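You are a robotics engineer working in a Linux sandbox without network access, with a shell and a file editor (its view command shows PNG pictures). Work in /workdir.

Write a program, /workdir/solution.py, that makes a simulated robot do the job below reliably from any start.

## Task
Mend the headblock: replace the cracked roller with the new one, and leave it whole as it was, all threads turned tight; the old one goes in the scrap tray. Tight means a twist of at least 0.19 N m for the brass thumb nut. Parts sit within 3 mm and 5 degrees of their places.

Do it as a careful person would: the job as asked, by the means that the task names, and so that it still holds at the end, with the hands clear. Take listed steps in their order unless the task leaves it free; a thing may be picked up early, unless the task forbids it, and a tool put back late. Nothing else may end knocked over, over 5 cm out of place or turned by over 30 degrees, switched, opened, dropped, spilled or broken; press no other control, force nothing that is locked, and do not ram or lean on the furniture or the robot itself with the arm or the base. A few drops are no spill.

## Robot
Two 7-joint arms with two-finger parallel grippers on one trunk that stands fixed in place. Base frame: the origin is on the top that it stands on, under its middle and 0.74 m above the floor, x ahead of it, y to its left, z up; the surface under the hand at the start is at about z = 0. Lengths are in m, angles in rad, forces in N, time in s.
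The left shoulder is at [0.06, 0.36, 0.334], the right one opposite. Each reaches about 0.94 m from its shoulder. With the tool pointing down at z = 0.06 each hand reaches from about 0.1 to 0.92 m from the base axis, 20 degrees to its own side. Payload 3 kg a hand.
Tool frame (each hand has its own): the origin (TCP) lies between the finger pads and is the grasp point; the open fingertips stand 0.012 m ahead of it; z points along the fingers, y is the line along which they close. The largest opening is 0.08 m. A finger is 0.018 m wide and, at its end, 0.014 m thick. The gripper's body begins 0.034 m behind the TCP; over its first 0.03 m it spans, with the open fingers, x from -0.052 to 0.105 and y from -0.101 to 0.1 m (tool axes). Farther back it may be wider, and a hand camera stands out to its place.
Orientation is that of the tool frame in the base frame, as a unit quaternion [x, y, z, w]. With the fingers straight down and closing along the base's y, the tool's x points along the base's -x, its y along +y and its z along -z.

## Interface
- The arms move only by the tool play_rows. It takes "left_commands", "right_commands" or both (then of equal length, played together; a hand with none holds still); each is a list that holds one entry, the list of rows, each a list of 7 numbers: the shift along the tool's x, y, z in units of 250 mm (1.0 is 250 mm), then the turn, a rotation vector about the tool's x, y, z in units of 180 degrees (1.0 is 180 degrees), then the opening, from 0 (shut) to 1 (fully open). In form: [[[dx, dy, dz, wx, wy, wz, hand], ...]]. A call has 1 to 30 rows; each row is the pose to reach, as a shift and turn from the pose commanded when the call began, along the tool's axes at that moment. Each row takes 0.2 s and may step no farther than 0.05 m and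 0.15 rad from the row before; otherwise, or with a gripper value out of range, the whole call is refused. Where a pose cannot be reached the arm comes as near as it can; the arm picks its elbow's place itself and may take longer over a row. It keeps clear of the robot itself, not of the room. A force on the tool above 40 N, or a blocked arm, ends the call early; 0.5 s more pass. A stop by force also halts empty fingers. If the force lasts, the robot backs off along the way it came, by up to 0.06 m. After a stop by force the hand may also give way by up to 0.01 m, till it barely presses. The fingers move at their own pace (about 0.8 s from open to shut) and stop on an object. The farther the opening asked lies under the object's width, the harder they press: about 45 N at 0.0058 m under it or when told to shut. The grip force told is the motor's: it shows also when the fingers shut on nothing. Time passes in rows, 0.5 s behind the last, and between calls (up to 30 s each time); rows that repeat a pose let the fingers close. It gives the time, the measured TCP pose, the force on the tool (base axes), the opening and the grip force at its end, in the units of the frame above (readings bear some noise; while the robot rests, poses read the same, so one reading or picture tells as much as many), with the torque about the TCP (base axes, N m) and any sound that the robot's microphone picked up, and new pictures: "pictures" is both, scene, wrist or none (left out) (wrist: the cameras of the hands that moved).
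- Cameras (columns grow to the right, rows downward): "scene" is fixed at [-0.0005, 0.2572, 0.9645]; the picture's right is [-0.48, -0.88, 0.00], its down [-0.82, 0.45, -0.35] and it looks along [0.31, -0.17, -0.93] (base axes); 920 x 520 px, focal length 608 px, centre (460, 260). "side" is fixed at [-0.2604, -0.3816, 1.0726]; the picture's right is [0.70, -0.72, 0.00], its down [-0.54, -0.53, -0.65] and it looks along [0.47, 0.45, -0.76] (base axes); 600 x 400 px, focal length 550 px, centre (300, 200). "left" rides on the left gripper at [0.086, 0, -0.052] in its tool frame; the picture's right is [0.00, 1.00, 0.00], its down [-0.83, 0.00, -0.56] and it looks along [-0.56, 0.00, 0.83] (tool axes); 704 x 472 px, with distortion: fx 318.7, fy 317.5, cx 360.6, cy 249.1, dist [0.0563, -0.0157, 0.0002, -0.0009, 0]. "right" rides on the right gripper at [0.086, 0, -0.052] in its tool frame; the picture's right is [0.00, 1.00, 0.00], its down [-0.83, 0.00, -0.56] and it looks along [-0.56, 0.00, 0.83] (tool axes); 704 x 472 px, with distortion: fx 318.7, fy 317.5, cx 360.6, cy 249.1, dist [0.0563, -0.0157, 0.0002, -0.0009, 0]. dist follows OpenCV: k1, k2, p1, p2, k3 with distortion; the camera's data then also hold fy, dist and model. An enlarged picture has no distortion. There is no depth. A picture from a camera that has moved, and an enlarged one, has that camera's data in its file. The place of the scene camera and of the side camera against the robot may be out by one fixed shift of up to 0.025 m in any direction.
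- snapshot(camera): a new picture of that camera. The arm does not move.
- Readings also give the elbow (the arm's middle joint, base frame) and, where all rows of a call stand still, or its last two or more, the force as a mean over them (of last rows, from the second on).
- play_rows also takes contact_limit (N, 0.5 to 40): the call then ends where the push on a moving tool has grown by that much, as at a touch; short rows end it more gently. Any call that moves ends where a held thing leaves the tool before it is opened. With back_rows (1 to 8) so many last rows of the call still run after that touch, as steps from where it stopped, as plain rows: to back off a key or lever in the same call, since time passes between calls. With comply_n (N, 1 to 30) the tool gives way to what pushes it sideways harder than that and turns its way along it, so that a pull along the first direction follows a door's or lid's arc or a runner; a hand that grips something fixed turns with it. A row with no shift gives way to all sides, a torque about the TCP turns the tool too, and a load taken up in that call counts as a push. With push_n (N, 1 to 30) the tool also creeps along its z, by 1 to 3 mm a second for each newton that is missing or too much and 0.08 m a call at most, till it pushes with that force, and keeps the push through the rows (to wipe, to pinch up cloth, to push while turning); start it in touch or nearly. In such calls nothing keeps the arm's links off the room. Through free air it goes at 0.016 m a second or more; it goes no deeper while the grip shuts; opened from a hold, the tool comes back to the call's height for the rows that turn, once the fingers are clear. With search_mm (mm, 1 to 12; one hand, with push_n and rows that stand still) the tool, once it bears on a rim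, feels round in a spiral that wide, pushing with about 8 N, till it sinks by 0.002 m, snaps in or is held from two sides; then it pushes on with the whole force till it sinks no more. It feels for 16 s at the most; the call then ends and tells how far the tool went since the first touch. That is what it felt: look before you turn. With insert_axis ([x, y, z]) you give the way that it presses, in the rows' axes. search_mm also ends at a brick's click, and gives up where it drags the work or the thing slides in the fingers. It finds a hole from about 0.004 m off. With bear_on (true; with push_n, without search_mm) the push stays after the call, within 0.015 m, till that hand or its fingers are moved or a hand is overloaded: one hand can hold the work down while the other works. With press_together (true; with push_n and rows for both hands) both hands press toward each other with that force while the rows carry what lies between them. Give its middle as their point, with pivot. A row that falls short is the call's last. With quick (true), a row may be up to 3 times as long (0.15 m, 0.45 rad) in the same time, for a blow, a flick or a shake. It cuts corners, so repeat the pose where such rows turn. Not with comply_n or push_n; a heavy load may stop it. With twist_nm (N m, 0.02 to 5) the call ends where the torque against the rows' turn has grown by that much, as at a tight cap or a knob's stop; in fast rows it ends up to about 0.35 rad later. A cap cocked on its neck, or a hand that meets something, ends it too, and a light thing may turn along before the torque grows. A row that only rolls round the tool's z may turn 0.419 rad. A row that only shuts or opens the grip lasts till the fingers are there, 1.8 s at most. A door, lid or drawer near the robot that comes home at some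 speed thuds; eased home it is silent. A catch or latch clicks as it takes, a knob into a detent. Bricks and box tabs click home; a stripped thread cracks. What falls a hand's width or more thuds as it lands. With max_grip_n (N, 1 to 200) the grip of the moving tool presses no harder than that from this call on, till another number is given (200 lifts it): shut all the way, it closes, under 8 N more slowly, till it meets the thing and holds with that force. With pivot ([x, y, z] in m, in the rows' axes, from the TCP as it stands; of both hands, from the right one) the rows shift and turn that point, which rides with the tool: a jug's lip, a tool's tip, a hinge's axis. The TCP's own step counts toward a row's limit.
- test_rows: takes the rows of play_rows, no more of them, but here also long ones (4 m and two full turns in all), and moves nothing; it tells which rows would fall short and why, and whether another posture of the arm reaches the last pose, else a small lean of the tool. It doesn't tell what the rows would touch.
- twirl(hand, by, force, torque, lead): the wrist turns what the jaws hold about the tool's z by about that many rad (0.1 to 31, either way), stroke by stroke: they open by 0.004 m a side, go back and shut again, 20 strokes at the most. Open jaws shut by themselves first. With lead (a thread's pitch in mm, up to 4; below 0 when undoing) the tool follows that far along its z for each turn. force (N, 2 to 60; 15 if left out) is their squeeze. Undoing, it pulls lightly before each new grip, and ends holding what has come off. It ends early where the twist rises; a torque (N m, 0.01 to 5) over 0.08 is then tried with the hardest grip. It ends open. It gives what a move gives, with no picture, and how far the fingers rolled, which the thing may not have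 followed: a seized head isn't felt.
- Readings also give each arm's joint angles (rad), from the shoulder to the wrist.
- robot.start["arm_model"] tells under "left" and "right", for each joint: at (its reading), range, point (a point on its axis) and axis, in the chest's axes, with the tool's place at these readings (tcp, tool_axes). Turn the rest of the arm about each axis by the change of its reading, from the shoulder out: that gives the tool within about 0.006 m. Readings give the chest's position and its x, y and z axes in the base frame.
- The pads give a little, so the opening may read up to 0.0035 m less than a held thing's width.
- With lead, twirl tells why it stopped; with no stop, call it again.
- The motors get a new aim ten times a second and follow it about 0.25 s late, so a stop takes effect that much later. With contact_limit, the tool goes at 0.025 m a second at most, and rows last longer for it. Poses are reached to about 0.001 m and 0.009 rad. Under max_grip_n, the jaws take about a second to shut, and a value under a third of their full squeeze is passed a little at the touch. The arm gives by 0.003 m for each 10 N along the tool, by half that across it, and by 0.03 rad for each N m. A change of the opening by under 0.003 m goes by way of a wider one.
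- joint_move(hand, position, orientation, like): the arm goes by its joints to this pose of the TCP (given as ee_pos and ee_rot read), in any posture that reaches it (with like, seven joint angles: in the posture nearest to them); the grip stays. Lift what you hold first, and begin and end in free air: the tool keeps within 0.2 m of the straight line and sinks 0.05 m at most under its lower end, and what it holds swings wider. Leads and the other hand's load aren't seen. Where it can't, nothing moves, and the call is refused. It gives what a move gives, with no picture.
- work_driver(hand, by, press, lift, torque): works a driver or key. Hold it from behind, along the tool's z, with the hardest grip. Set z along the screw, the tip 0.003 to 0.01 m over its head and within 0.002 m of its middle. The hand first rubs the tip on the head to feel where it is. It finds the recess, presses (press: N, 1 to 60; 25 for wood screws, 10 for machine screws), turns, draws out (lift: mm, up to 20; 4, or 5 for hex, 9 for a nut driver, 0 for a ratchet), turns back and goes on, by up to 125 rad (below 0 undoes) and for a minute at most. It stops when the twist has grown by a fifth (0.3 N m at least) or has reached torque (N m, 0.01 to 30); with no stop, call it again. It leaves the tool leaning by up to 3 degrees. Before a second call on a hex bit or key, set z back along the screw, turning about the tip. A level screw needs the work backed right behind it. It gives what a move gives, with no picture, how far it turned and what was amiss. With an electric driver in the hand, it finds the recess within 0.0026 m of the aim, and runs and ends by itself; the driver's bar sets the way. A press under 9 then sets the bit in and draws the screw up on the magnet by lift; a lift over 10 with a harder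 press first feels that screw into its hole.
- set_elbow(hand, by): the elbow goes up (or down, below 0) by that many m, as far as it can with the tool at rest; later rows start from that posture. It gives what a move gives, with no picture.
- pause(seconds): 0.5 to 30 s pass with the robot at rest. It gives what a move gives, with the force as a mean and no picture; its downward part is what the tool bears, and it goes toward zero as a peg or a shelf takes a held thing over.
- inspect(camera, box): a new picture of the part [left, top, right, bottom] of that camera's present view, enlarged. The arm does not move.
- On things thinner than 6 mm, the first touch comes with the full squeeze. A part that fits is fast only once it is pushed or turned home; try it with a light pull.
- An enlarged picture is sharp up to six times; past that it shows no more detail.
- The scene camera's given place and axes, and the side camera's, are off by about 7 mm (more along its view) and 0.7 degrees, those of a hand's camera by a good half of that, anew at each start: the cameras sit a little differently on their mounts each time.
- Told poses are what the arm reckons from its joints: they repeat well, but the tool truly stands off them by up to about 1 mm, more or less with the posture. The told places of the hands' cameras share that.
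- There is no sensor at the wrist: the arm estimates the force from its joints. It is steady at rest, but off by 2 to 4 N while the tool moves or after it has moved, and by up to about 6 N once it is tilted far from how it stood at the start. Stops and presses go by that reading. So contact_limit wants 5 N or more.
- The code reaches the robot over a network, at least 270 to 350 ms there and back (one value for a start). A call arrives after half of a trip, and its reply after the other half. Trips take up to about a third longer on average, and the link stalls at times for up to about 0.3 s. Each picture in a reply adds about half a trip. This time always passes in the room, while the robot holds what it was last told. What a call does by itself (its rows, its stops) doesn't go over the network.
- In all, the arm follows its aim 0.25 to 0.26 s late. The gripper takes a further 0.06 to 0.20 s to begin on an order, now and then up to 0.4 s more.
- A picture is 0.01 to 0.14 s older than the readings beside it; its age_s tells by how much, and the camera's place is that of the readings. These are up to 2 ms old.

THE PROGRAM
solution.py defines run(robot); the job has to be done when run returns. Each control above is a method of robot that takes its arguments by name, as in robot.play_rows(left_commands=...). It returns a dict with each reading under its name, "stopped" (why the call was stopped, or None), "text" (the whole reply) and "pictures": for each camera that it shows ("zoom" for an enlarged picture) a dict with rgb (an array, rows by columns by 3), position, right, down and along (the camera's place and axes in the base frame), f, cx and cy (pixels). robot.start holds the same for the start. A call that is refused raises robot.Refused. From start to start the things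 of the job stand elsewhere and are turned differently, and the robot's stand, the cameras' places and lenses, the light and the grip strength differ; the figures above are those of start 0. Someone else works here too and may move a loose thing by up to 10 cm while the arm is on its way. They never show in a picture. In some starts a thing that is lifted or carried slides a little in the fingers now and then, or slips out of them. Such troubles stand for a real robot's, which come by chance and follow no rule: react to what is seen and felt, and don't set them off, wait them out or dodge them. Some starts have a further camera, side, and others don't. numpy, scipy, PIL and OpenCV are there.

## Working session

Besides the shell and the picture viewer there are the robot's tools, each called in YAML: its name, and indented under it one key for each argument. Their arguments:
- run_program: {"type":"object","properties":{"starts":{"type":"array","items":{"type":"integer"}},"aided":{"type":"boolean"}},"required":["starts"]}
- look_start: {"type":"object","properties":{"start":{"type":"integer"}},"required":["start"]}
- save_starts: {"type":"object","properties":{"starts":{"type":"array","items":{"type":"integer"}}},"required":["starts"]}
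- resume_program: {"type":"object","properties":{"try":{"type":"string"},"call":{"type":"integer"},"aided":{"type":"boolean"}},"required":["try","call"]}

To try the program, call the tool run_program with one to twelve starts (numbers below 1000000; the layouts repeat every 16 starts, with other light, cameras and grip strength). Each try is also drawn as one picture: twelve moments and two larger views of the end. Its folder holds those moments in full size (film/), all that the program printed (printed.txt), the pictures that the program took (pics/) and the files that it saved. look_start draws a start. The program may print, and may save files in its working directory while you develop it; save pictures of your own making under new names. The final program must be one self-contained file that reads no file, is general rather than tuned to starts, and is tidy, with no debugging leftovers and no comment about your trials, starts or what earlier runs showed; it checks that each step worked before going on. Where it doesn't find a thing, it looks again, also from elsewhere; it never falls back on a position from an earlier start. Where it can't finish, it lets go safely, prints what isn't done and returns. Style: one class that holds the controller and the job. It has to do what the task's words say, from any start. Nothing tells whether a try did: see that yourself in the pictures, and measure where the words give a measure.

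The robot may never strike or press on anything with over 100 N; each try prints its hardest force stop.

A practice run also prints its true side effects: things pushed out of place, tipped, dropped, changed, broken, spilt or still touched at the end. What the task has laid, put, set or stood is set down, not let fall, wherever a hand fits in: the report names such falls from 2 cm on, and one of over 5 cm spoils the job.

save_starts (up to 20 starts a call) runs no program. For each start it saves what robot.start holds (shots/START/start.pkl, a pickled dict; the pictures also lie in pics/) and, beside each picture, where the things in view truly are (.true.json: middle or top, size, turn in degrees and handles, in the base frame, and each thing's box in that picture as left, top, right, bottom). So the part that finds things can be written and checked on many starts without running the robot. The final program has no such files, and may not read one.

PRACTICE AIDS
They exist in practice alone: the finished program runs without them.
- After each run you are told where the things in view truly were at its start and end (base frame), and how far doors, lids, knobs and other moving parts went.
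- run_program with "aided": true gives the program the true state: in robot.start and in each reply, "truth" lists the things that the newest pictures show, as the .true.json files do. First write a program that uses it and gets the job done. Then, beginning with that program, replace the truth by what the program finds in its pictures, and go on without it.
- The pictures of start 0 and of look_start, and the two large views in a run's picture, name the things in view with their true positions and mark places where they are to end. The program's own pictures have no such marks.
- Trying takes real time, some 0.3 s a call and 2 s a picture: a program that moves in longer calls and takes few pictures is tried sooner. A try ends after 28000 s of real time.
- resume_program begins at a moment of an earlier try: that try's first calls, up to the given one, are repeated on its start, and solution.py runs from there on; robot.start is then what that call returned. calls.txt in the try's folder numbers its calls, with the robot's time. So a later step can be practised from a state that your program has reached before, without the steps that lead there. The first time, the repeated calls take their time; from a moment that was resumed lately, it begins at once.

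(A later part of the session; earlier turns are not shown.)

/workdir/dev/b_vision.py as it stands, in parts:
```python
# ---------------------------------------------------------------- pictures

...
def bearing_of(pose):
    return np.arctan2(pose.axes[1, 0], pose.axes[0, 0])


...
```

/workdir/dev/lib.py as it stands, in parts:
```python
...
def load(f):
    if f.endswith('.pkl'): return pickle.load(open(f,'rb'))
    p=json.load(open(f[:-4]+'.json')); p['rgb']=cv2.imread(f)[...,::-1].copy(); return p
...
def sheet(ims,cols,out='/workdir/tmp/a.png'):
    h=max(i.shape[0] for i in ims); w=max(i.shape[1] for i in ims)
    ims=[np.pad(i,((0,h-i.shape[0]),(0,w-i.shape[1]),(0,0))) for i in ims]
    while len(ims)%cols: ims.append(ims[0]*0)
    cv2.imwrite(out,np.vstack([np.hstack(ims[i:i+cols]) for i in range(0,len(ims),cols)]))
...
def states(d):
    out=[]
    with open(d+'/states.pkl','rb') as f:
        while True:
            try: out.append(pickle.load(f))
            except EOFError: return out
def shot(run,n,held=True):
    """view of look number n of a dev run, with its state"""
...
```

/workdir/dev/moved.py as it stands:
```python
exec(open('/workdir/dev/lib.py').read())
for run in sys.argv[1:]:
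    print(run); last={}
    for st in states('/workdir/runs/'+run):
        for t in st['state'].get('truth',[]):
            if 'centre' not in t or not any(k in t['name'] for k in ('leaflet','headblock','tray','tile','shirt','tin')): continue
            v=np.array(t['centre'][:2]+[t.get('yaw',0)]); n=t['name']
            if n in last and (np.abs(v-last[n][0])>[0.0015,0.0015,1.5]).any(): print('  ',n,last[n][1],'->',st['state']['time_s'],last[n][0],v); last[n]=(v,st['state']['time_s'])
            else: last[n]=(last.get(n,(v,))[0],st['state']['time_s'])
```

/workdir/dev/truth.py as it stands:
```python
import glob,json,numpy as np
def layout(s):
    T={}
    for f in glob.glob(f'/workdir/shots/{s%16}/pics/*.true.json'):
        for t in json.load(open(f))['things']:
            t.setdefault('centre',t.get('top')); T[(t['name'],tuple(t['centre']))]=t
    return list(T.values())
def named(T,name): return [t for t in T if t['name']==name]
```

```bash
cd /workdir; for s in 3 9 13 10 4; do echo "== $s"; grep -E "STEP|TROUBLE|HAND|MOUNT|stop .*(force|over|40)" runs/021_start$s/log.txt | grep -v "changed by as much" | cut -c1-200; done; python3 dev/moved.py 021_start3 021_start13 021_start10
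```

```text
== 3
0.0 STEP find the headblock
40.2 MOUNT [-0.1334  0.1236  0.439 ] [ 1.7487 -2.7278 -6.1426] [0.8978 0.8473 0.7948 0.8731 0.8874 0.9266] [0.9022 0.8489 0.7954 0.8653 0.9262 0.9218] [0.2358 0.0243 0.    ]
40.2 STEP take off the first nut
185.1 STEP take off the second nut
191.3 HAND left
214.1 MOUNT [-0.2235 -0.079  -0.5555] [-3.038  -1.6572  0.5618] [0.9156 0.8664 0.7033 0.7774 0.8924 0.9198] [0.9227 0.8743 0.7251 0.7804 0.8696 0.9188] [0.2361 0.0248 0.    ]
345.6 STEP take off the cover
377.7 STEP look into the headblock
381.7 STEP put the cracked roller in the scrap tray
412.0 STEP put the new roller on
418.6 HAND right
459.3 STEP put the cover on
488.6 STEP do up the first nut
635.1 STEP do up the second nut
643.2 HAND left
677.7 stop stopped in row 2 (left hand): the force on the tool passed its limit at 40 N (the readings are from after the stop); the commanded pose is now the measured one [ 0.2414 -0.0503  0.0782] [ 0
803.6 STEP see that the cracked roller is still in the tray
== 9
0.0 STEP find the headblock
41.8 MOUNT [-0.1189  0.0013 -0.2351] [1.268  2.7534 3.3791] [0.9139 0.8847 0.898  0.7604 0.9296 0.926 ] [0.9158 0.8795 0.9069 0.8036 0.9328 0.917 ] [0.1639 0.01   0.    ]
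41.8 STEP take off the first nut
253.9 STEP take off the second nut
260.5 HAND left
284.9 MOUNT [ 0.1175  0.0325 -0.3912] [-1.8485  3.7907 -5.0838] [0.9222 0.896  0.777  0.726  0.933  0.9033] [0.9319 0.8921 0.7741 0.7314 0.934  0.9098] [0.1633 0.0097 0.    ]
454.8 STEP take off the cover
478.4 STEP look into the headblock
481.9 STEP put the cracked roller in the scrap tray
516.3 STEP put the new roller on
522.7 HAND right
555.6 stop stopped in row 2 (right hand): the force on the tool passed its limit at 40 N (the readings are from after the stop); the commanded pose is now the measured one [ 0.1627 -0.029   0.0448] [ 
561.3 STEP put the cover on
593.0 STEP do up the first nut
814.3 STEP do up the second nut
821.1 HAND left
976.9 STEP see that the cracked roller is still in the tray
== 13
0.0 STEP find the headblock
44.3 MOUNT [-0.2062  0.0662 -0.3064] [ 2.6505  4.8391 -6.604 ] [0.9119 0.8529 0.7666 0.8067 0.9253 0.8819] [0.9115 0.8544 0.7703 0.8163 0.9266 0.8863] [ 0.3034 -0.0394  0.    ]
44.3 STEP take off the first nut
181.1 STEP take off the second nut
190.9 HAND left
214.1 MOUNT [-0.1919 -0.026  -0.0032] [-1.6342  1.1625  0.3252] [0.9146 0.8508 0.803  0.7256 0.9332 0.8819] [0.9151 0.8555 0.7952 0.7381 0.9269 0.8802] [ 0.3026 -0.0389  0.    ]
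354.6 STEP take off the cover
385.4 STEP look into the headblock
388.3 STEP put the cracked roller in the scrap tray
428.0 STEP put the new roller on
434.9 HAND right
465.1 STEP put the cover on
494.2 STEP do up the first nut
654.5 STEP do up the second nut
661.0 HAND left
831.7 STEP see that the cracked roller is still in the tray
== 10
0.0 STEP find the headblock
42.4 MOUNT [-0.4304  0.6758  0.1803] [-2.5513 -2.5937  5.7691] [0.9201 0.8982 0.8242 0.8262 0.915  0.9032] [0.9263 0.8461 0.7952 0.806  0.7995 0.9005] [0.2157 0.0313 0.    ]
42.4 STEP take off the first nut
191.3 STEP take off the second nut
199.1 HAND left
223.1 MOUNT [0.2282 0.4685 0.1179] [-0.4841 -0.6201 -4.0636] [0.9172 0.9109 0.7296 0.6714 0.9161 0.89  ] [0.922  0.9051 0.7231 0.7415 0.9198 0.8928] [0.2153 0.0312 0.    ]
370.4 STEP take off the cover
396.9 STEP look into the headblock
400.9 STEP put the cracked roller in the scrap tray
433.7 STEP put the new roller on
439.7 HAND right
476.2 STEP put the cover on
509.5 STEP do up the first nut
669.4 STEP do up the second nut
675.8 HAND left
840.0 STEP see that the cracked roller is still in the tray
== 4
0.0 STEP find the headblock
39.2 MOUNT [-0.0769  0.1913 -0.0047] [ 0.135  -0.2479  1.39  ] [0.8021 0.7555 0.7936 0.7894 0.9063 0.9115] [0.806  0.7488 0.7955 0.8189 0.9251 0.9128] [ 0.3378 -0.0097  0.    ]
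39.2 STEP take off the first nut
184.1 STEP take off the second nut
190.1 HAND left
212.9 MOUNT [-0.1535  0.7744 -0.7607] [ 2.9288 -2.9493 -5.5182] [0.7988 0.7134 0.7206 0.7998 0.8812 0.91  ] [0.7588 0.7084 0.7226 0.7931 0.8908 0.899 ] [ 0.3365 -0.0096  0.    ]
353.6 STEP take off the cover
379.1 STEP look into the headblock
381.9 STEP put the cracked roller in the scrap tray
414.9 STEP put the new roller on
420.7 HAND right
448.2 STEP put the cover on
454.7 HAND left
485.5 STEP do up the first nut
491.5 HAND right
639.1 STEP do up the second nut
647.2 HAND left
813.4 STEP see that the cracked roller is still in the tray
021_start3
   headblock leaflet 362.9 -> 367.5 [  0.482  -0.008 -79.   ] [  0.485  -0.003 -78.   ]
   headblock leaflet 371.1 -> 381.7 [  0.485  -0.003 -78.   ] [  0.485  -0.001 -78.   ]
   headblock 665.6 -> 677.7 [  0.236   0.025 -87.   ] [  0.236   0.028 -86.   ]
021_start13
   headblock leaflet 366.3 -> 377.7 [  0.543  -0.022 -86.   ] [  0.614  -0.022 -71.   ]
   headblock leaflet 377.7 -> 388.3 [  0.614  -0.022 -71.   ] [  0.626  -0.014 -68.   ]
   headblock 699.0 -> 829.9 [   0.303   -0.039 -137.   ] [   0.302   -0.04  -139.   ]
021_start10
   headblock leaflet 482.4 -> 494.5 [  0.459   0.142 -80.   ] [  0.457   0.147 -80.   ]
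```

```bash
cd /workdir && dev/lg 021_start6 0 110 "look|sight"; cat dev/moved.py
```

```text
0.0 STEP find the headblock
15.4 plan 0 margin 0.055 room 0.126 [0.1686 0.1095 0.21 ] yaw 20
21.3 plan 0 margin 0.064 room 0.044 [0.1861 0.1174 0.125 ] yaw 20
24.4 plan 0 margin 0.068 room 0.080 [0.1626 0.1087 0.15 ] yaw 80
28.5 plan 0 margin 0.059 room 0.066 [0.1546 0.1115 0.14 ] yaw 140
32.5 plan 0 margin 0.051 room 0.044 [0.1418 0.0943 0.125 ] yaw -160
36.5 plan 0 margin 0.065 room 0.116 [0.1691 0.104 0.2 ] yaw -160
39.7 MOUNT [ 0.1862 -0.3833 -0.0232] [-2.1212 -4.2261 10.7517] [0.8428 0.7978 0.8193 0.7812 0.8168 0.9012] [0.8478 0.8096 0.8068 0.7729 0.8178 0.9031] [0.1658 0.1064 0. ]
39.7 STEP take off the first nut
39.7 plan 15 margin 0.013 room 0.044 [0.1396 0.1799 0.0725] yaw -22
49.5 plan 0 margin 0.013 room 0.044 [0.1396 0.1799 0.0725] yaw -0
52.0 plan 15 margin 0.013 room 0.044 [0.1396 0.1799 0.0725] yaw -22
54.1 plan 0 margin 0.010 room 0.044 [0.1396 0.1799 0.0725] yaw -0
56.6 TROUBLE the arm finds no way there
58.4 STEP take off the first nut
70.1 block q 0.86 s 542 [ 0.166 0.1056 -0.0001] [ 0.226 -0.7706 -0.1158] turn 0.07 true off [ 1. -1.4 -35.1]
70.1 plan 15 margin 0.014 room 0.044 [0.1397 0.1791 0.0725] yaw -22
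76.8 plan 1 margin 0.014 room 0.044 [0.1397 0.1791 0.0725] yaw 22
79.4 plan 0 margin 0.014 room 0.044 [0.1397 0.1791 0.0725] yaw -0
81.6 plan 0 margin 0.010 room 0.044 [0.1397 0.1791 0.0725] yaw -0
83.3 TROUBLE the arm finds no way there
85.0 STEP take off the first nut
96.6 block q 0.80 s 505 [ 0.166 0.1057 -0.0001] [-0.021 0.1001 -0.0675] turn -0.03 true off [ 1. -1.3 -35.1]
96.6 plan 15 margin 0.014 room 0.044 [0.1398 0.1792 0.0725] yaw -22
103.5 plan 1 margin 0.014 room 0.044 [0.1398 0.1792 0.0725] yaw 22
106.1 plan 0 margin 0.014 room 0.044 [0.1398 0.1792 0.0725] yaw -0
108.4 plan 0 margin 0.010 room 0.044 [0.1398 0.1792 0.0725] yaw -0
exec(open('/workdir/dev/lib.py').read())
for run in sys.argv[1:]:
    print(run); last={}
    for st in states('/workdir/runs/'+run):
        for t in st['state'].get('truth',[]):
            if 'centre' not in t or not any(k in t['name'] for k in ('leaflet','headblock','tray','tile','shirt','tin')): continue
            v=np.array(t['centre'][:2]+[t.get('yaw',0)]); n=t['name']
            if n in last and (np.abs(v-last[n][0])>[0.0015,0.0015,1.5]).any(): print('  ',n,last[n][1],'->',st['state']['time_s'],last[n][0],v); last[n]=(v,st['state']['time_s'])
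            else: last[n]=(last.get(n,(v,))[0],st['state']['time_s'])
```

```bash
cd /workdir && dev/lg 021_start13 354 392 "regrip"; ls runs/021_start13/film; dev/lg 021_start3 345 385 "regrip|sight"
```

```text
354.6 STEP take off the cover
354.6 plan 0 margin 0.063 room 0.009 [ 0.3025 -0.0388 0.061 ] yaw 42
364.0 look 26 [ 0.3022 -0.0389 0.1811]
364.0 sight [] | [ 0.3019 -0.039 0.0003] c0.97 q0.84 t0 | [ 0.4315 -0.0546 0.0001] c0.71 q0.32 t0 | [ 0.4296 -0.0083 0.0001] c0.67 q0.19 t0 | [ 0.3751 -0.002 -0. ] c0.65 q0.06 t0
364.0 block q 0.80 s 212 [ 0.3012 -0.0397 0.0001] [-1.326 -0.9144 0.1233] turn -0.26 true off [ -1.8 0.3 -34.9]
366.3 look 27 [ 0.3007 -0.0398 0.101 ]
366.3 fetch cover q 0.95 [ 0.3021 -0.0391 0.0527] [0.9248 0.6064 0.2228] true off [-0.9 0.9 -0.3]
369.9 lower gap -0.0 off [ 0.1 -0.4] [-0.8 -1.7 1.8]
371.8 width 0.0496 38.8 [-0.6 -2.2 0.3]
373.9 plan 8 margin 0.084 room 0.037 [ 0.4799 -0.1701 0.018 ] yaw 30
377.7 look 28 [ 0.4798 -0.17 0.0536]
377.7 grip cover q 0.56 [ 0.0247 0.6168 0.4086 -0.0141 -0.7339 -0.286 ] w 0.0496 true off [-0.4 0.6 -0.3]
382.8 stop row 7 (left hand): the force on the tool changed by as much as was asked; the commanded pose now lies on the row's line, as far along as the tool got [ 0.4804 -0.1716 0.0145] [ 0.
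382.8 lower gap 0.1 off [ 0.1 -1.1] [-0.5 -1.8 -0.6]
385.4 STEP look into the headblock
385.4 plan 9 margin 0.095 room 0.117 [ 0.3012 -0.0397 0.18 ] yaw 30
388.3 look 29 [ 0.3018 -0.0401 0.1802]
388.3 sight ['BLOCK'] | [ 0.3021 -0.039 0. ] c0.95 q0.57 t0 | [ 0.2967 -0.0279 -0.0001] c0.87 q0.12 t0 | [ 0.3523 -0.0031 -0. ] c0.79 q0.10 t0 | [ 0.3272 -0.0368 -0. ] c0.72 q0.07 t0
388.3 block q 0.57 s 299 [ 0.3022 -0.039 0.0001] [0.9545 0.6784 0.1185] turn 179.99 true off [ -0.8 1. -34.9]
388.3 STEP put the cracked roller in the scrap tray
388.3 plan 9 margin 0.032 room 0.101 [ 0.2963 -0.3109 0.18 ] yaw 30
00_0s.png
01_25s.png
02_66s.png
03_91s.png
04_142s.png
05_191s.png
06_270s.png
07_345s.png
08_475s.png
09_588s.png
10_780s.png
11_837s.png
345.6 STEP take off the cover
345.6 plan 1 margin 0.050 room 0.009 [0.2354 0.0247 0.061 ] yaw -86
349.1 look 26 [0.2354 0.025 0.181 ]
349.1 block q 0.90 s 265 [0.236 0.025 0.0002] [0.6493 0.2768 0.191 ] turn 0.11 true off [ 0. -0. -34.8]
351.1 look 27 [0.2361 0.0244 0.1013]
351.1 fetch cover q 0.94 [0.2361 0.025 0.0525] [0.0588 0.0176 0.0039] true off [ 0.1 -0. -0.5]
354.5 lower gap -0.0 off [-0.2 -0.7] [ 0.1 -2.7 2.9]
356.5 width 0.0497 41.7 [-0.4 -1.5 2.9]
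358.5 plan 55 margin 0.116 room -0.005 [ 0.4206 -0.3103 0.0182] yaw -30
362.9 look 28 [ 0.4207 -0.3102 0.0542]
362.9 grip cover q 0.49 [-0.3156 0.5889 1.1947 -0.01 -0.6788 -0.3666] w 0.0497 true off [ 0.7 0.5 -0.7]
367.5 stop row 5 (left hand): the force on the tool changed by as much as was asked; the commanded pose now lies on the row's line, as far along as the tool got [ 0.42 -0.3108 0.0211] [ 0.42
367.5 lower gap 5.7 off [-0.1 -0.1] [-0.2 0. 0.8]
367.5 look 29 [ 0.42 -0.3108 0.0211]
367.5 grip cover q 0.83 [-0.4734 -0.1855 -1.0499 0.0054 0.6137 0.3887] w 0.0497 true off [0.2 0.5 0.3]
371.1 stop row 6 (left hand): the force on the tool changed by as much as was asked; the commanded pose now lies on the row's line, as far along as the tool got [ 0.4197 -0.3107 0.0194] [ 0.
371.1 lower gap 5.1 off [-0. -0.4] [ 0.5 -0.7 -0.6]
371.1 look 30 [ 0.4197 -0.3107 0.0194]
371.1 grip cover q 0.82 [ 0.272 0.0389 0.2371 -0.0061 -0.0217 0.0065] w 0.0497 true off [0.7 0.7 0.3]
375.1 stop row 7 (left hand): the force on the tool changed by as much as was asked; the commanded pose now lies on the row's line, as far along as the tool got [ 0.42 -0.3117 0.0144] [ 0.41
375.1 lower gap -0.2 off [ 0.1 -1.2] [ 0.3 -1.3 1.5]
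377.7 STEP look into the headblock
377.7 plan 99 margin 0.052 room 0.104 [0.236 0.025 0.18 ] yaw -30
381.7 look 31 [0.236 0.0254 0.1801]
381.7 block q 0.55 s 304 [ 0.2358 0.0245 -0.0001] [-0.263 -0.449 -0.1087] turn 179.97 true off [ -0.2 -0.5 -35.1]
381.7 STEP put the cracked roller in the scrap tray
381.7 plan 99 margin 0.061 room 0.125 [ 0.2351 -0.1844 0.18 ] yaw -30
```

View /workdir/runs/021_start13/film.png

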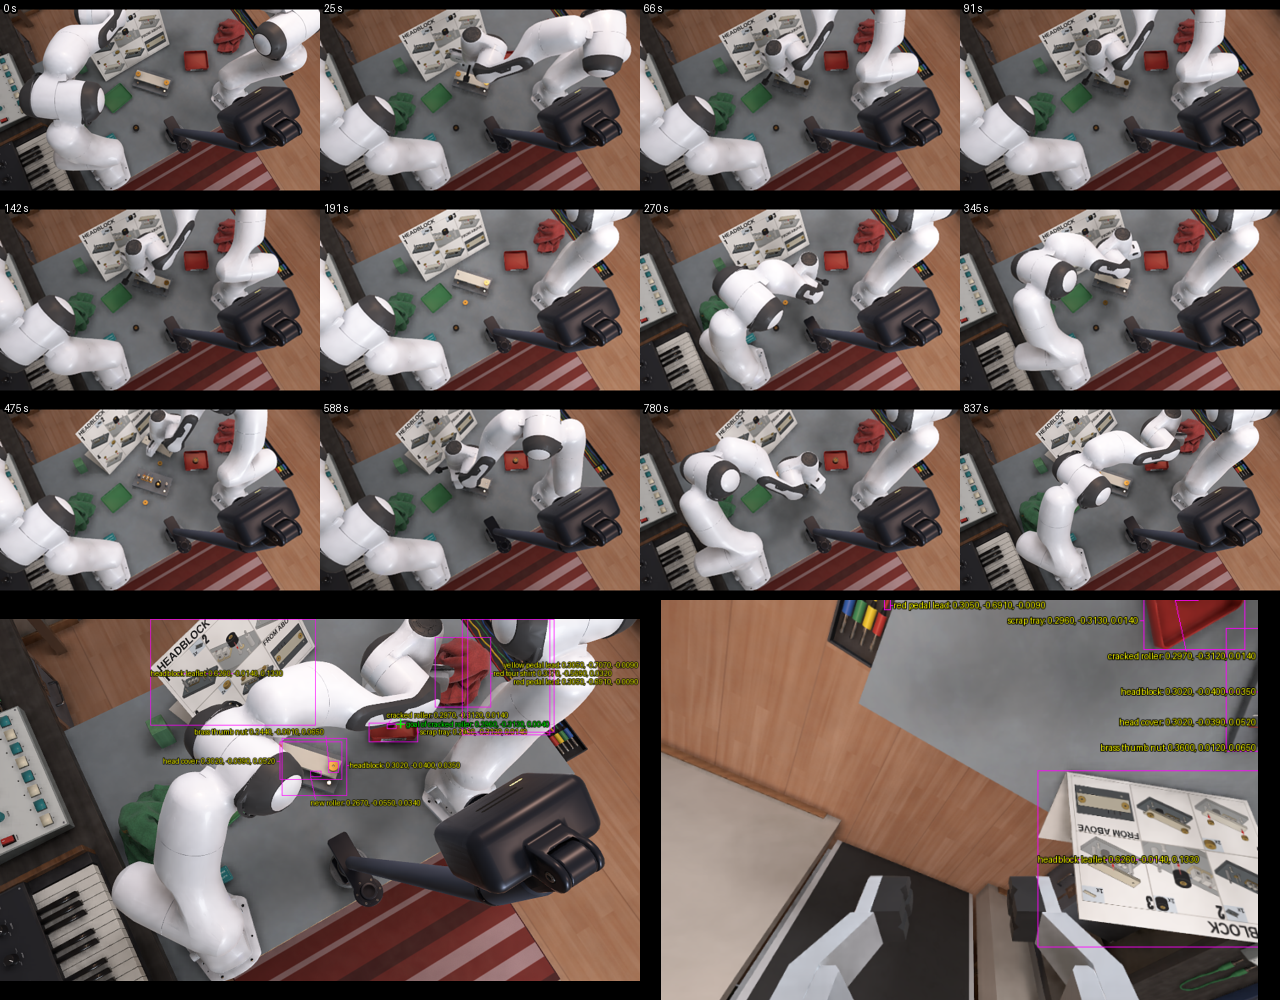

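```bash
cd /workdir && grep -h "LEAFLET" runs/021_start*/log.txt | cut -c1-260 | head -20; cat > /tmp/x.py <<'E'
exec(open('dev/lib.py').read())
for s in (3,4,6,9,10,13):
    S=states(f'runs/021_start{s}')
    st=S[min(20,len(S)-1)]
    L=st['leaflet']
    tr=[t for x in S[:12] for t in x['state'].get('truth',[]) if 'leaflet' in t['name']][0]
    print(s, None if L is None else (L.at, np.degrees(bearing_of(L))), tr['centre'], tr['yaw'], tr.get('size'))
E
python3 /tmp/x.py
```

```text
15.9 sight ['LEAFLET'] | [ 0.4617  0.1328 -0.0002] c1.02 q0.47 t0 | [0.5025 0.1803 0.0004] c0.63 q0.32 t0 | [0.4814 0.0419 0.0001] c0.68 q0.25 t0 | [0.4734 0.1162 0.0001] c0.74 q0.19 t0
42.4 sight ['LEAFLET'] | [0.46   0.1473 0.    ] c1.02 q0.72 t0 | [0.4803 0.0351 0.0002] c0.70 q0.43 t0 | [ 0.462   0.1052 -0.0004] c0.77 q0.21 t0 | [0.5042 0.1865 0.0001] c0.62 q0.24 t0
17.2 sight ['LEAFLET'] | [ 0.544  -0.0228  0.0001] c0.55 q0.71 t0 | [ 0.5351  0.1081 -0.0001] c0.40 q0.51 t0 | [ 0.5486 -0.0229  0.0001] c0.42 q0.35 t0 | [ 0.549   0.0067 -0.0001] c0.43 q0.15 t0
44.3 sight ['LEAFLET'] | [ 0.5436 -0.0165  0.0004] c0.57 q0.80 t0 | [ 0.5352  0.1119 -0.0001] c0.37 q0.57 t0 | [ 0.5821  0.0048 -0.0002] c0.40 q0.21 t0 | [ 0.5243  0.1013 -0.0002] c0.36 q0.17 t0
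15.9 sight ['LEAFLET'] | [ 0.4863 -0.009  -0.    ] c1.16 q0.61 t0 | [ 0.5742  0.2063 -0.0001] c0.76 q0.34 t0 | [ 0.4826  0.1342 -0.0002] c0.66 q0.24 t0 | [0.426  0.1028 0.    ] c0.69 q0.20 t0
40.2 sight ['LEAFLET'] | [ 0.4825 -0.0063  0.0001] c1.18 q0.54 t0 | [0.5773 0.2053 0.0001] c0.74 q0.33 t0 | [0.5082 0.1633 0.    ] c0.72 q0.29 t0 | [ 0.4222  0.1052 -0.0001] c0.70 q0.22 t0
15.0 sight ['LEAFLET'] | [ 0.5478 -0.0418 -0.0002] c1.28 q0.66 t0 | [ 0.5579 -0.1893  0.0001] c0.70 q0.47 t0 | [ 0.6233  0.1072 -0.0001] c0.67 q0.32 t0 | [ 0.5043  0.0653 -0.0003] c0.74 q0.26 t0
39.2 sight ['LEAFLET'] | [ 0.5454 -0.0412  0.    ] c1.28 q0.83 t0 | [ 0.5534 -0.1587 -0.0002] c0.72 q0.44 t0 | [0.6075 0.1046 0.0001] c0.67 q0.32 t0 | [0.4974 0.0639 0.0002] c0.74 q0.28 t0
15.4 sight ['LEAFLET'] | [0.5362 0.0593 0.    ] c0.98 q0.44 t0 | [ 0.6143  0.2192 -0.0001] c0.63 q0.31 t0 | [0.5662 0.1434 0.0002] c0.60 q0.27 t0 | [0.5496 0.1979 0.0003] c0.60 q0.22 t0
39.7 sight ['LEAFLET'] | [ 0.5374  0.0532 -0.0002] c1.07 q0.83 t0 | [ 0.5042 -0.0398 -0.0001] c0.71 q0.54 t0 | [ 0.5699  0.1443 -0.0002] c0.67 q0.55 t0 | [ 0.385  -0.0173  0.0003] c0.62 q0.20 t0
70.1 sight ['LEAFLET'] | [0.5372 0.0531 0.0002] c1.08 q0.86 t0 | [ 0.5038 -0.0402 -0.    ] c0.72 q0.55 t0 | [0.5681 0.1393 0.0002] c0.60 q0.57 t0 | [ 0.6033  0.2079 -0.0002] c0.60 q0.28 t0
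96.6 sight ['LEAFLET'] | [0.5372 0.0532 0.0003] c1.08 q0.86 t0 | [ 0.5042 -0.0395 -0.    ] c0.72 q0.55 t0 | [0.5692 0.1422 0.0001] c0.60 q0.55 t0 | [0.6066 0.209  0.0001] c0.60 q0.28 t0
123.7 sight ['LEAFLET'] | [0.5372 0.053  0.0004] c1.08 q0.87 t0 | [ 0.504  -0.0398  0.0001] c0.72 q0.55 t0 | [0.5645 0.1291 0.0001] c0.61 q0.58 t0 | [0.6113 0.2104 0.    ] c0.60 q0.28 t0
150.3 sight ['LEAFLET'] | [0.5371 0.0528 0.0001] c1.07 q0.87 t0 | [ 0.4996 -0.0519  0.0001] c0.71 q0.54 t0 | [ 0.5662  0.1338 -0.0001] c0.61 q0.57 t0 | [0.6714 0.2302 0.0001] c0.60 q0.37 t0
177.2 sight ['LEAFLET'] | [ 0.5379  0.0551 -0.0001] c1.09 q0.82 t0 | [ 0.504  -0.0396  0.0001] c0.72 q0.55 t0 | [ 0.5654  0.1318 -0.0001] c0.60 q0.57 t0 | [ 0.6132  0.2111 -0.0002] c0.60 q0.29 t0
204.1 sight ['LEAFLET'] | [0.5374 0.0535 0.0002] c1.08 q0.86 t0 | [ 0.5    -0.0514 -0.0001] c0.71 q0.54 t0 | [ 0.5646  0.1292 -0.    ] c0.61 q0.59 t0 | [ 0.6545  0.225  -0.0001] c0.60 q0.35 t0
230.5 sight ['LEAFLET'] | [ 0.538   0.055  -0.0001] c1.08 q0.83 t0 | [ 0.4998 -0.0518 -0.    ] c0.71 q0.55 t0 | [ 0.5663  0.1341 -0.0001] c0.59 q0.56 t0 | [0.5453 0.1889 0.    ] c0.59 q0.21 t0
17.0 sight ['LEAFLET'] | [ 0.5501 -0.0822  0.    ] c1.01 q0.63 t0 | [ 0.6229 -0.0751 -0.0001] c0.50 q0.45 t0 | [ 0.6375  0.0638 -0.    ] c0.58 q0.37 t0 | [ 0.5952  0.0514 -0.    ] c0.56 q0.32 t0
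41.8 sight ['LEAFLET'] | [ 0.5491 -0.0814  0.0001] c1.01 q0.85 t0 | [ 0.6179 -0.0733  0.    ] c0.55 q0.46 t0 | [0.6374 0.07   0.0002] c0.58 q0.34 t0 | [0.5954 0.0575 0.0001] c0.58 q0.32 t0
3 (array([ 0.4825, -0.0063,  0.0001]), np.float64(-78.4653450762225)) [0.482, -0.008, 0.133] -79.0 [0.42, 0.193, 0.265]
4 (array([ 0.5454, -0.0412,  0.    ]), np.float64(-86.1074226213794)) [0.543, -0.045, 0.133] -86.0 [0.42, 0.193, 0.265]
6 (array([0.5372, 0.053 , 0.0004]), np.float64(-109.72735097859324)) [0.533, 0.051, 0.133] -110.0 [0.42, 0.193, 0.265]
9 (array([ 0.5491, -0.0814,  0.0001]), np.float64(-78.20918028129424)) [0.547, -0.083, 0.133] -78.0 [0.42, 0.193, 0.265]
10 (array([0.46  , 0.1473, 0.    ]), np.float64(-79.72292641593455)) [0.459, 0.142, 0.133] -80.0 [0.42, 0.193, 0.265]
13 None [0.543, -0.022, 0.133] -86.0 [0.42, 0.193, 0.265]
```

```bash
cd /workdir && cat > /tmp/x.py <<'E'
exec(open('dev/lib.py').read())
ims=[]
for run,ns in (('021_start13',(1,2,3)),('021_start3',(1,2,3))):
    for n in ns:
        v=shot(run,n)
        a=v.rgb[...,::-1].astype(np.uint8)
        b=np.dstack([v.shades['table'],v.shades['cream'],v.shades['cream']*0])*255
        ims+= [cv2.resize(a,None,fx=.55,fy=.55),cv2.resize(b.astype(np.uint8),None,fx=.55,fy=.55)]
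sheet(ims,4)
E
python3 /tmp/x.py
```

```text
(no output)
```

View /workdir/tmp/a.png

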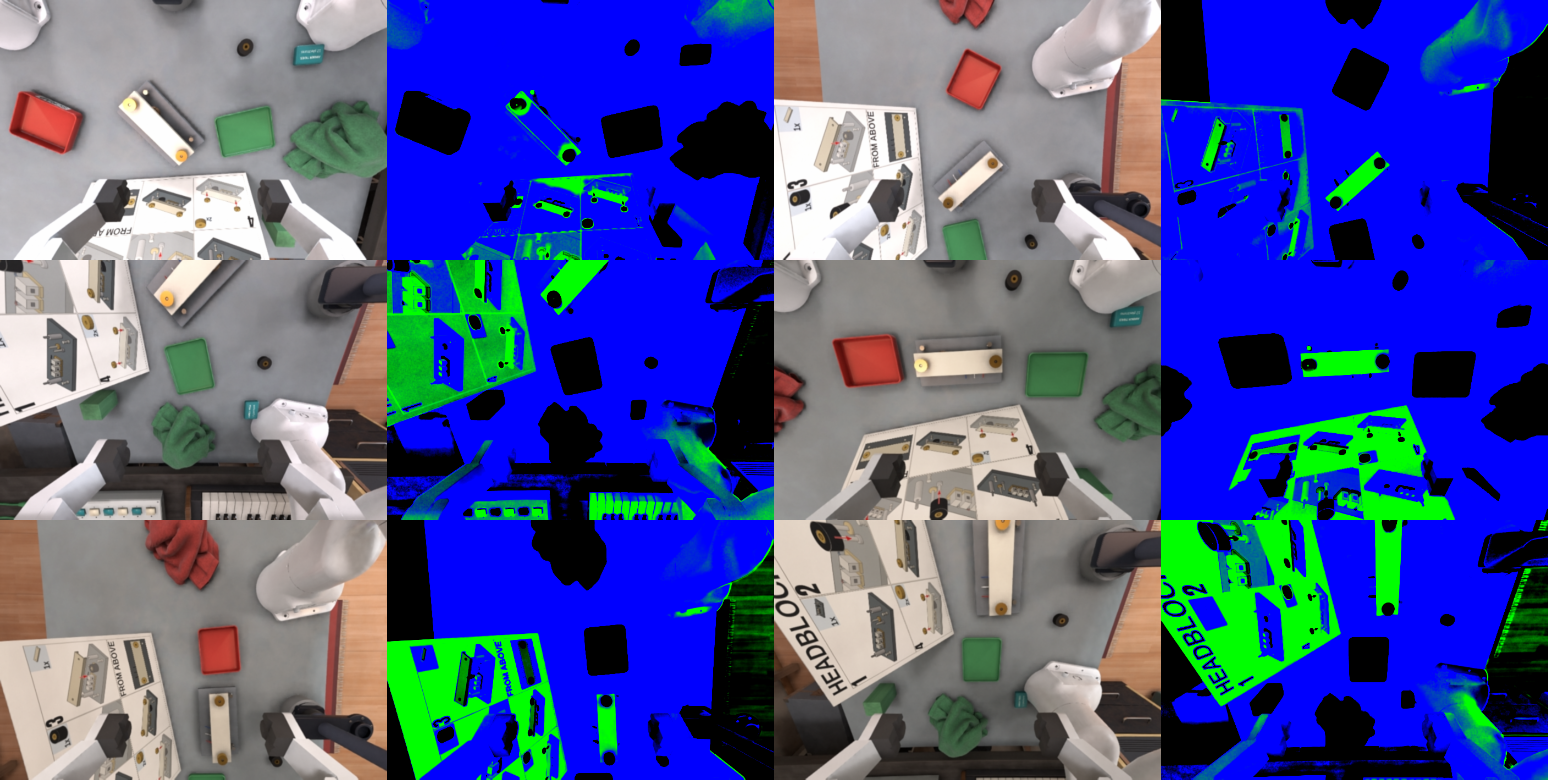

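save_starts:
  starts: [100,101,102,103,104,105,106,107,108,109,110,111,112,113,114,115,116,117,118,119]

```text
shots/100: start.pkl, pics/000_scene.true.json, pics/000_right.true.json, pics/000_left.true.json, pics/000_side.true.json
shots/101: start.pkl, pics/000_scene.true.json, pics/000_right.true.json, pics/000_left.true.json, pics/000_side.true.json
shots/102: start.pkl, pics/000_scene.true.json, pics/000_right.true.json, pics/000_left.true.json, pics/000_side.true.json
shots/103: start.pkl, pics/000_scene.true.json, pics/000_right.true.json, pics/000_left.true.json, pics/000_side.true.json
shots/104: start.pkl, pics/000_scene.true.json, pics/000_right.true.json, pics/000_left.true.json, pics/000_side.true.json
shots/105: start.pkl, pics/000_scene.true.json, pics/000_right.true.json, pics/000_left.true.json, pics/000_side.true.json
shots/106: start.pkl, pics/000_scene.true.json, pics/000_right.true.json, pics/000_left.true.json, pics/000_side.true.json
shots/107: start.pkl, pics/000_scene.true.json, pics/000_right.true.json, pics/000_left.true.json, pics/000_side.true.json
shots/108: start.pkl, pics/000_scene.true.json, pics/000_right.true.json, pics/000_left.true.json, pics/000_side.true.json
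shots/109: start.pkl, pics/000_scene.true.json, pics/000_right.true.json, pics/000_left.true.json, pics/000_side.true.json
shots/110: start.pkl, pics/000_scene.true.json, pics/000_right.true.json, pics/000_left.true.json, pics/000_side.true.json
shots/111: start.pkl, pics/000_scene.true.json, pics/000_right.true.json, pics/000_left.true.json, pics/000_side.true.json
shots/112: start.pkl, pics/000_scene.true.json, pics/000_right.true.json, pics/000_left.true.json, pics/000_side.true.json
shots/113: start.pkl, pics/000_scene.true.json, pics/000_right.true.json, pics/000_left.true.json, pics/000_side.true.json
shots/114: start.pkl, pics/000_scene.true.json, pics/000_right.true.json, pics/000_left.true.json, pics/000_side.true.json
shots/115: start.pkl, pics/000_scene.true.json, pics/000_right.true.json, pics/000_left.true.json, pics/000_side.true.json
shots/116: start.pkl, pics/000_scene.true.json, pics/000_right.true.json, pics/000_left.true.json, pics/000_side.true.json
shots/117: start.pkl, pics/000_scene.true.json, pics/000_right.true.json, pics/000_left.true.json, pics/000_side.true.json
shots/118: start.pkl, pics/000_scene.true.json, pics/000_right.true.json, pics/000_left.true.json, pics/000_side.true.json
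shots/119: start.pkl, pics/000_scene.true.json, pics/000_right.true.json, pics/000_left.true.json, pics/000_side.true.json
```

```bash
cd /workdir && cat dev/truth.py; ls shots shots/100 shots/100/pics; cat > /tmp/x.py <<'E'
exec(open('dev/lib.py').read())
ims=[]
for s in list(range(16))+list(range(100,120)):
    st=pickle.load(open(f'shots/{s}/start.pkl','rb'))
    a=st['pictures']['right']['rgb'][...,::-1].copy()
    a=cv2.resize(a,None,fx=.36,fy=.36,interpolation=cv2.INTER_AREA); cv2.putText(a,str(s),(5,20),0,.7,(255,0,255),2)
    ims.append(a)
sheet(ims,6)
E
python3 /tmp/x.py
```

```text
import glob,json,numpy as np
def layout(s):
    T={}
    for f in glob.glob(f'/workdir/shots/{s%16}/pics/*.true.json'):
        for t in json.load(open(f))['things']:
            t.setdefault('centre',t.get('top')); T[(t['name'],tuple(t['centre']))]=t
    return list(T.values())
def named(T,name): return [t for t in T if t['name']==name]
shots:
0
1
10
100
101
102
103
104
105
106
107
108
109
11
110
111
112
113
114
115
116
117
118
119
12
13
14
15
2
3
4
5
6
7
8
9

shots/100:
pics
start.pkl

shots/100/pics:
000_left.json
000_left.png
000_left.true.json
000_right.json
000_right.png
000_right.true.json
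000_scene.json
000_scene.png
000_scene.true.json
000_side.json
000_side.png
000_side.true.json
```

View /workdir/tmp/a.png

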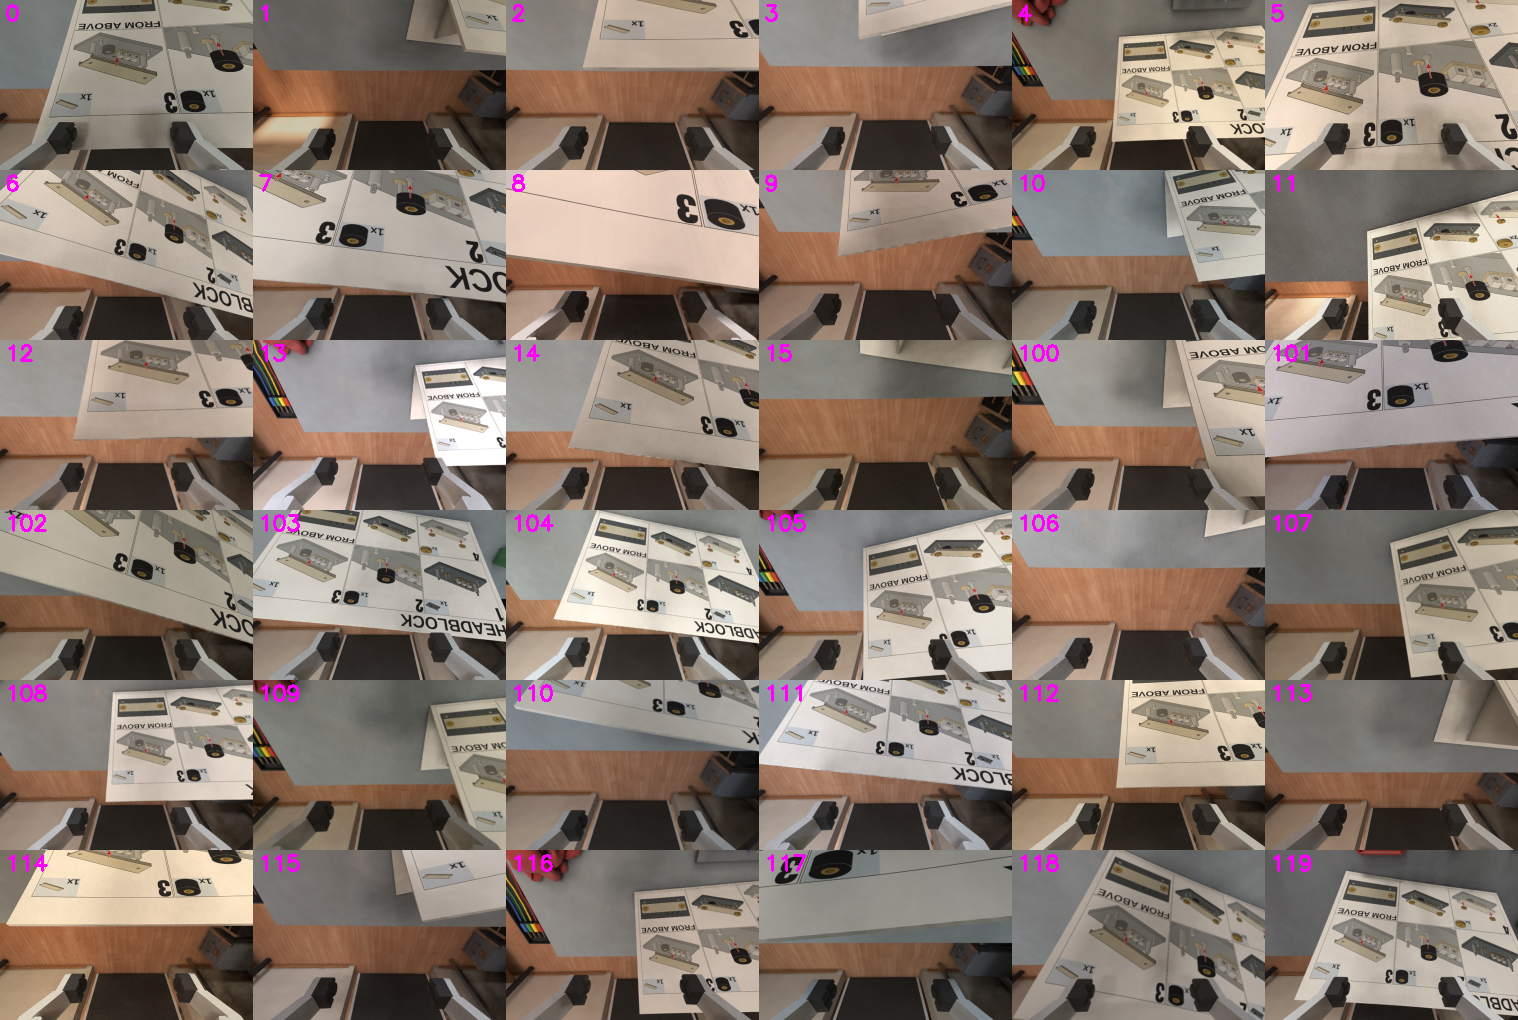

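```bash
cd /workdir && dev/lg 021_start3 643 700 "regrip|sight|turn"; echo; dev/lg 021_start9 535 562 "regrip|sight|turn"; echo;  dev/lg 021_start10 476 510 "regrip|sight|turn"; grep -n "cover" runs/021_start10/log.txt | head -3; dev/lg 021_start10 380 400 "regrip|sight|turn"
```

```text
643.2 HAND left
647.0 plan 0 margin 0.140 room 0.009 [ 0.3401 -0.1097 0.0146] yaw -0
649.9 look 58 [ 0.3398 -0.1094 0.1344]
652.0 look 59 [ 0.3399 -0.1104 0.0544]
652.0 fetch nut q 0.92 [ 0.3397 -0.1102 0.0071] [-0.1033 0.2342 0.1952] true off [-0.3 0.8 0.1]
655.6 lower gap -0.2 off [-0.1 -0.3] [0.4 0. 1.8]
657.6 width 0.0259 40.9 [-0.5 -0.8 2.6]
659.6 plan 0 margin 0.052 room -0.004 [ 0.2389 -0.0545 0.0782] yaw -0
662.0 look 60 [ 0.2384 -0.0549 0.1279]
662.0 grip nut q 0.89 [-0.1969 0.785 -0.976 0.0135 0.3279 -0.0014] w 0.0259 true off [-0.1 0.9 1.5]
662.0 stud q 0.64 [ 0.2413 -0.0531 0.0002] [ 0.0218 -0.6769]
665.6 stop row 5 (left hand): the force on the tool changed by as much as was asked; the commanded pose now lies on the row's line, as far along as the tool got [ 0.2407 -0.0542 0.0838] [ 0.
665.6 lower gap 6.6 off [-0.1 -0.3] [-0.6 0.6 1.3]
665.6 look 61 [ 0.2407 -0.0542 0.0838]
665.6 grip nut q 0.94 [-0.0535 -0.0293 0.5119 0.0024 -0.1419 -0.0001] w 0.0259 true off [ 0.3 0.6 -0.1]
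677.7 stop row 2 (left hand): the force on the tool passed its limit at 40 N (the readings are from after the stop) [ 0.2414 -0.0503 0.0782] [ 0.2409 -0.0539 0.0838] [ 1.5 -0.9 1.5]
677.7 look 62 [ 0.2414 -0.0503 0.0782]
677.7 grip nut q 0.99 [ 0.2444 -0.0424 0.2775 0.0122 0.5658 -0.0026] w 0.0259 true off [-0.2 0.4 0. ]
677.7 felt gap 0.2 [0.6018 3.6039 1.0153]
679.5 plan 0 margin 0.049 room 0.050 [ 0.2413 -0.0524 0.0783] yaw -0
682.1 look 63 [ 0.2402 -0.0521 0.1979]
683.8 look 64 [ 0.241 -0.0499 0.1183]
683.8 fetch nut q 0.84 [ 0.242 -0.0496 0.0709] [0.1523 0.3759 0.0577] true off [ 0. 0.4 -0.1]
687.2 lower gap -0.1 off [ 0.2 -0.4] [ 0.9 -1.4 3.1]
688.6 width 0.0259 41.1 [ 0.9 -2.9 2.8]
688.6 proud 5.857300748611044 5.8

538.1 lower gap -0.0 off [ 0.4 -0.1] [-0.3 -0.3 1.4]
540.1 width 0.03 35.7 [-0.3 0.8 1.5]
542.2 plan 3 margin 0.030 room 0.004 [ 0.1621 -0.0286 0.0446] yaw 162
546.8 look 38 [ 0.163 -0.0283 0.095 ]
546.8 grip new roller q 0.96 [ 0.3425 0.0578 -0.0643 0.0452 0.5152 -0.0065] w 0.03 true off [ 0.4 -0.5 0.5]
551.5 stop row 6 contact [ 0.1628 -0.0281 0.0692] [ 0.1625 -0.0286 0.0405] [-1.2 -0.9 -0.2]
551.5 lower gap 24.7 off [0.3 0.5] [-1.2 -0.9 -0.2]
551.5 look 39 [ 0.1628 -0.0281 0.0692]
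551.5 grip new roller q 0.96 [-0.0189 0.2155 -0.0063 0.0324 -0.0484 -0.0043] w 0.03 true off [ 0. -0.5 -0.3]
555.6 stop row 2 : the force on the tool passed its limit at 40 N (the readings are from after the stop) [ 0.1627 -0.029 0.0448] [ 0.1623 -0.0287 0.0692] [-0.7 -0.9 0.6]
555.6 look 40 [ 0.1627 -0.029 0.0448]
555.6 grip new roller q 0.73 [ 0.0477 -0.4322 -0.2615 0.0207 0.034 -0.0029] w 0.03 true off [ 0.1 -0. 0.6]
555.6 felt gap 0.6 [ 0.2077 -0.4122 0.2856]
559.3 look 41 [ 0.1624 -0.0287 0.0847]
561.3 look 42 [ 0.1629 -0.0289 0.1645]
561.3 seated new roller q 0.91 [ 0.6871 -0.3647 0.2701] tilt 0.4 true off [ 0.5 -0.1 0.3]
561.3 STEP put the cover on
561.3 plan 0 margin 0.145 room 0.021 [0.4394 0.2495 0.0144] yaw 90

476.2 look 40 [0.1877 0.006 0.1648]
476.2 seated new roller q 0.90 [ 0.144 -0.3482 0.0118] tilt 0.2 true off [ 0.6 -0.9 0. ]
476.2 STEP put the cover on
476.2 plan 0 margin 0.096 room 0.013 [ 0.48 -0.1902 0.0137] yaw 60
480.3 look 41 [ 0.48 -0.1906 0.1334]
482.4 look 42 [ 0.4811 -0.1901 0.0544]
482.4 fetch cover q 0.96 [ 0.4805 -0.1898 0.0052] [-0.1394 0.1835 -0.2323] true off [ 0.5 0.2 -0.8]
486.0 lower gap 0.2 off [-0.3 0.1] [-1.1 -1.7 1.1]
488.1 width 0.0496 41.2 [-0.5 -1.1 2.1]
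490.2 plan 0 margin 0.076 room 0.067 [ 0.3044 -0.0151 0.12 ] yaw 63
494.5 look 43 [ 0.3036 -0.0148 0.1192]
494.5 grip cover q 0.33 [ 0.4804 -0.0374 1.1485 0.0001 -0.048 -0.0759] w 0.0496 true off [-0.5 -0.1 -1.7]
494.5 plan 0 margin 0.050 room 0.009 [0.2153 0.0301 0.0612] yaw 62
498.6 look 44 [0.2152 0.0308 0.112 ]
498.6 grip cover q 0.50 [ 0.5654 -0.392 0.7374 0.0043 -0.5342 0.1289] w 0.0496 true off [-0.6 0.3 -1.5]
505.1 stop row 11 contact [0.2157 0.0308 0.061 ] [0.2154 0.0305 0.0579] [-2.4 -1.3 2.3]
505.1 lower gap -0.9 off [0.3 0.3] [-2.4 -1.3 2.3]
507.7 look 45 [0.2154 0.0309 0.1007]
509.5 look 46 [0.2153 0.0308 0.1808]
509.5 seated cover q 0.93 [ 0.452 0.5387 -0.472 ] tilt 0.6 true off [ 0. -0.6 -1. ]
509.5 STEP do up the first nut
509.5 plan 15 margin 0.027 room 0.031 [0.1399 0.1503 0.0146] yaw -22
110:370.4 STEP take off the cover
115:377.6 fetch cover q 0.97 [0.2155 0.0311 0.0523] [-0.0599  0.1475 -0.2279] true off [-0.5  0.1 -0.7]
120:390.2 grip cover q 0.83 [ 0.0813 -0.0148  0.2582 -0.0077  0.2112 -0.1043] w 0.0496 true off [ 0.4 -0.5 -0.2]
381.1 lower gap 0.1 off [-0.3 -0.4] [-2.3 0.3 -1. ]
383.1 width 0.0496 40.9 [-2.3 -0.9 -1.5]
385.2 plan 41 margin 0.161 room 0.016 [ 0.4799 -0.1902 0.0179] yaw -120
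390.2 look 28 [ 0.4803 -0.1897 0.0535]
390.2 grip cover q 0.83 [ 0.0813 -0.0148 0.2582 -0.0077 0.2112 -0.1043] w 0.0496 true off [ 0.4 -0.5 -0.2]
394.4 stop row 7 (left hand): the force on the tool changed by as much as was asked; the commanded pose now lies on the row's line, as far along as the tool got [ 0.4799 -0.1905 0.0139] [ 0.
394.4 lower gap -0.3 off [ 0. -0.3] [-0.1 -0.6 -1. ]
396.9 STEP look into the headblock
396.9 plan 72 margin 0.044 room 0.118 [0.2155 0.031 0.18 ] yaw -120
```

```bash
cd /workdir && sed -n 20,50p runs/021_start6/calls.txt | cut -c1-260
```

```text
20 28.5 s play_rows
21 28.8 s snapshot
22 30.1 s test_rows
23 32.5 s play_rows
24 32.8 s snapshot
25 34.0 s test_rows
26 36.5 s play_rows
27 36.9 s snapshot
28 38.3 s test_rows
29 39.7 s play_rows
30 40.1 s snapshot
31 49.5 s joint_move
32 49.8 s test_rows
33 50.2 s test_rows
34 52.0 s joint_move
35 52.4 s test_rows
36 54.1 s joint_move
37 54.5 s test_rows
38 54.8 s test_rows
39 56.6 s joint_move
40 56.9 s test_rows
41 58.4 s play_rows
42 59.9 s play_rows
43 60.2 s test_rows
44 62.4 s play_rows
45 62.8 s snapshot
46 63.3 s test_rows
47 66.9 s play_rows
48 67.2 s snapshot
49 67.7 s test_rows
50 70.1 s play_rows
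```

```bash
cd /workdir && awk '$2>474 && $2<500' runs/021_start10/calls.txt | tr '\n' ';'; echo; ls runs/021_start10/film; grep -c felt runs/021_start*/log.txt; cat > /tmp/x.py <<'E'
exec(open('dev/lib.py').read())
sheet([shot('021_start10',n).rgb[...,::-1].astype(np.uint8) for n in (41,42)]+[shot('021_start3',n).rgb[...,::-1].astype(np.uint8) for n in (28,29)],2)
E
python3 /tmp/x.py
```

```text
192 474.4 s play_rows;193 474.7 s snapshot;194 476.2 s play_rows;195 476.6 s snapshot;196 477.2 s test_rows;197 480.3 s play_rows;198 480.7 s snapshot;199 482.4 s play_rows;200 482.8 s snapshot;201 484.1 s play_rows;202 486.0 s play_rows;203 488.1 s play_rows;204 490.2 s play_rows;205 490.7 s test_rows;206 494.5 s play_rows;207 494.9 s snapshot;208 497.1 s test_rows;209 498.6 s play_rows;210 498.9 s snapshot;
00_0s.png
01_37s.png
02_65s.png
03_104s.png
04_130s.png
05_205s.png
06_259s.png
07_364s.png
08_450s.png
09_632s.png
10_743s.png
11_845s.png
runs/021_start10/log.txt:0
runs/021_start13/log.txt:0
runs/021_start3/log.txt:2
runs/021_start4/log.txt:1
runs/021_start6/log.txt:0
runs/021_start9/log.txt:1
```

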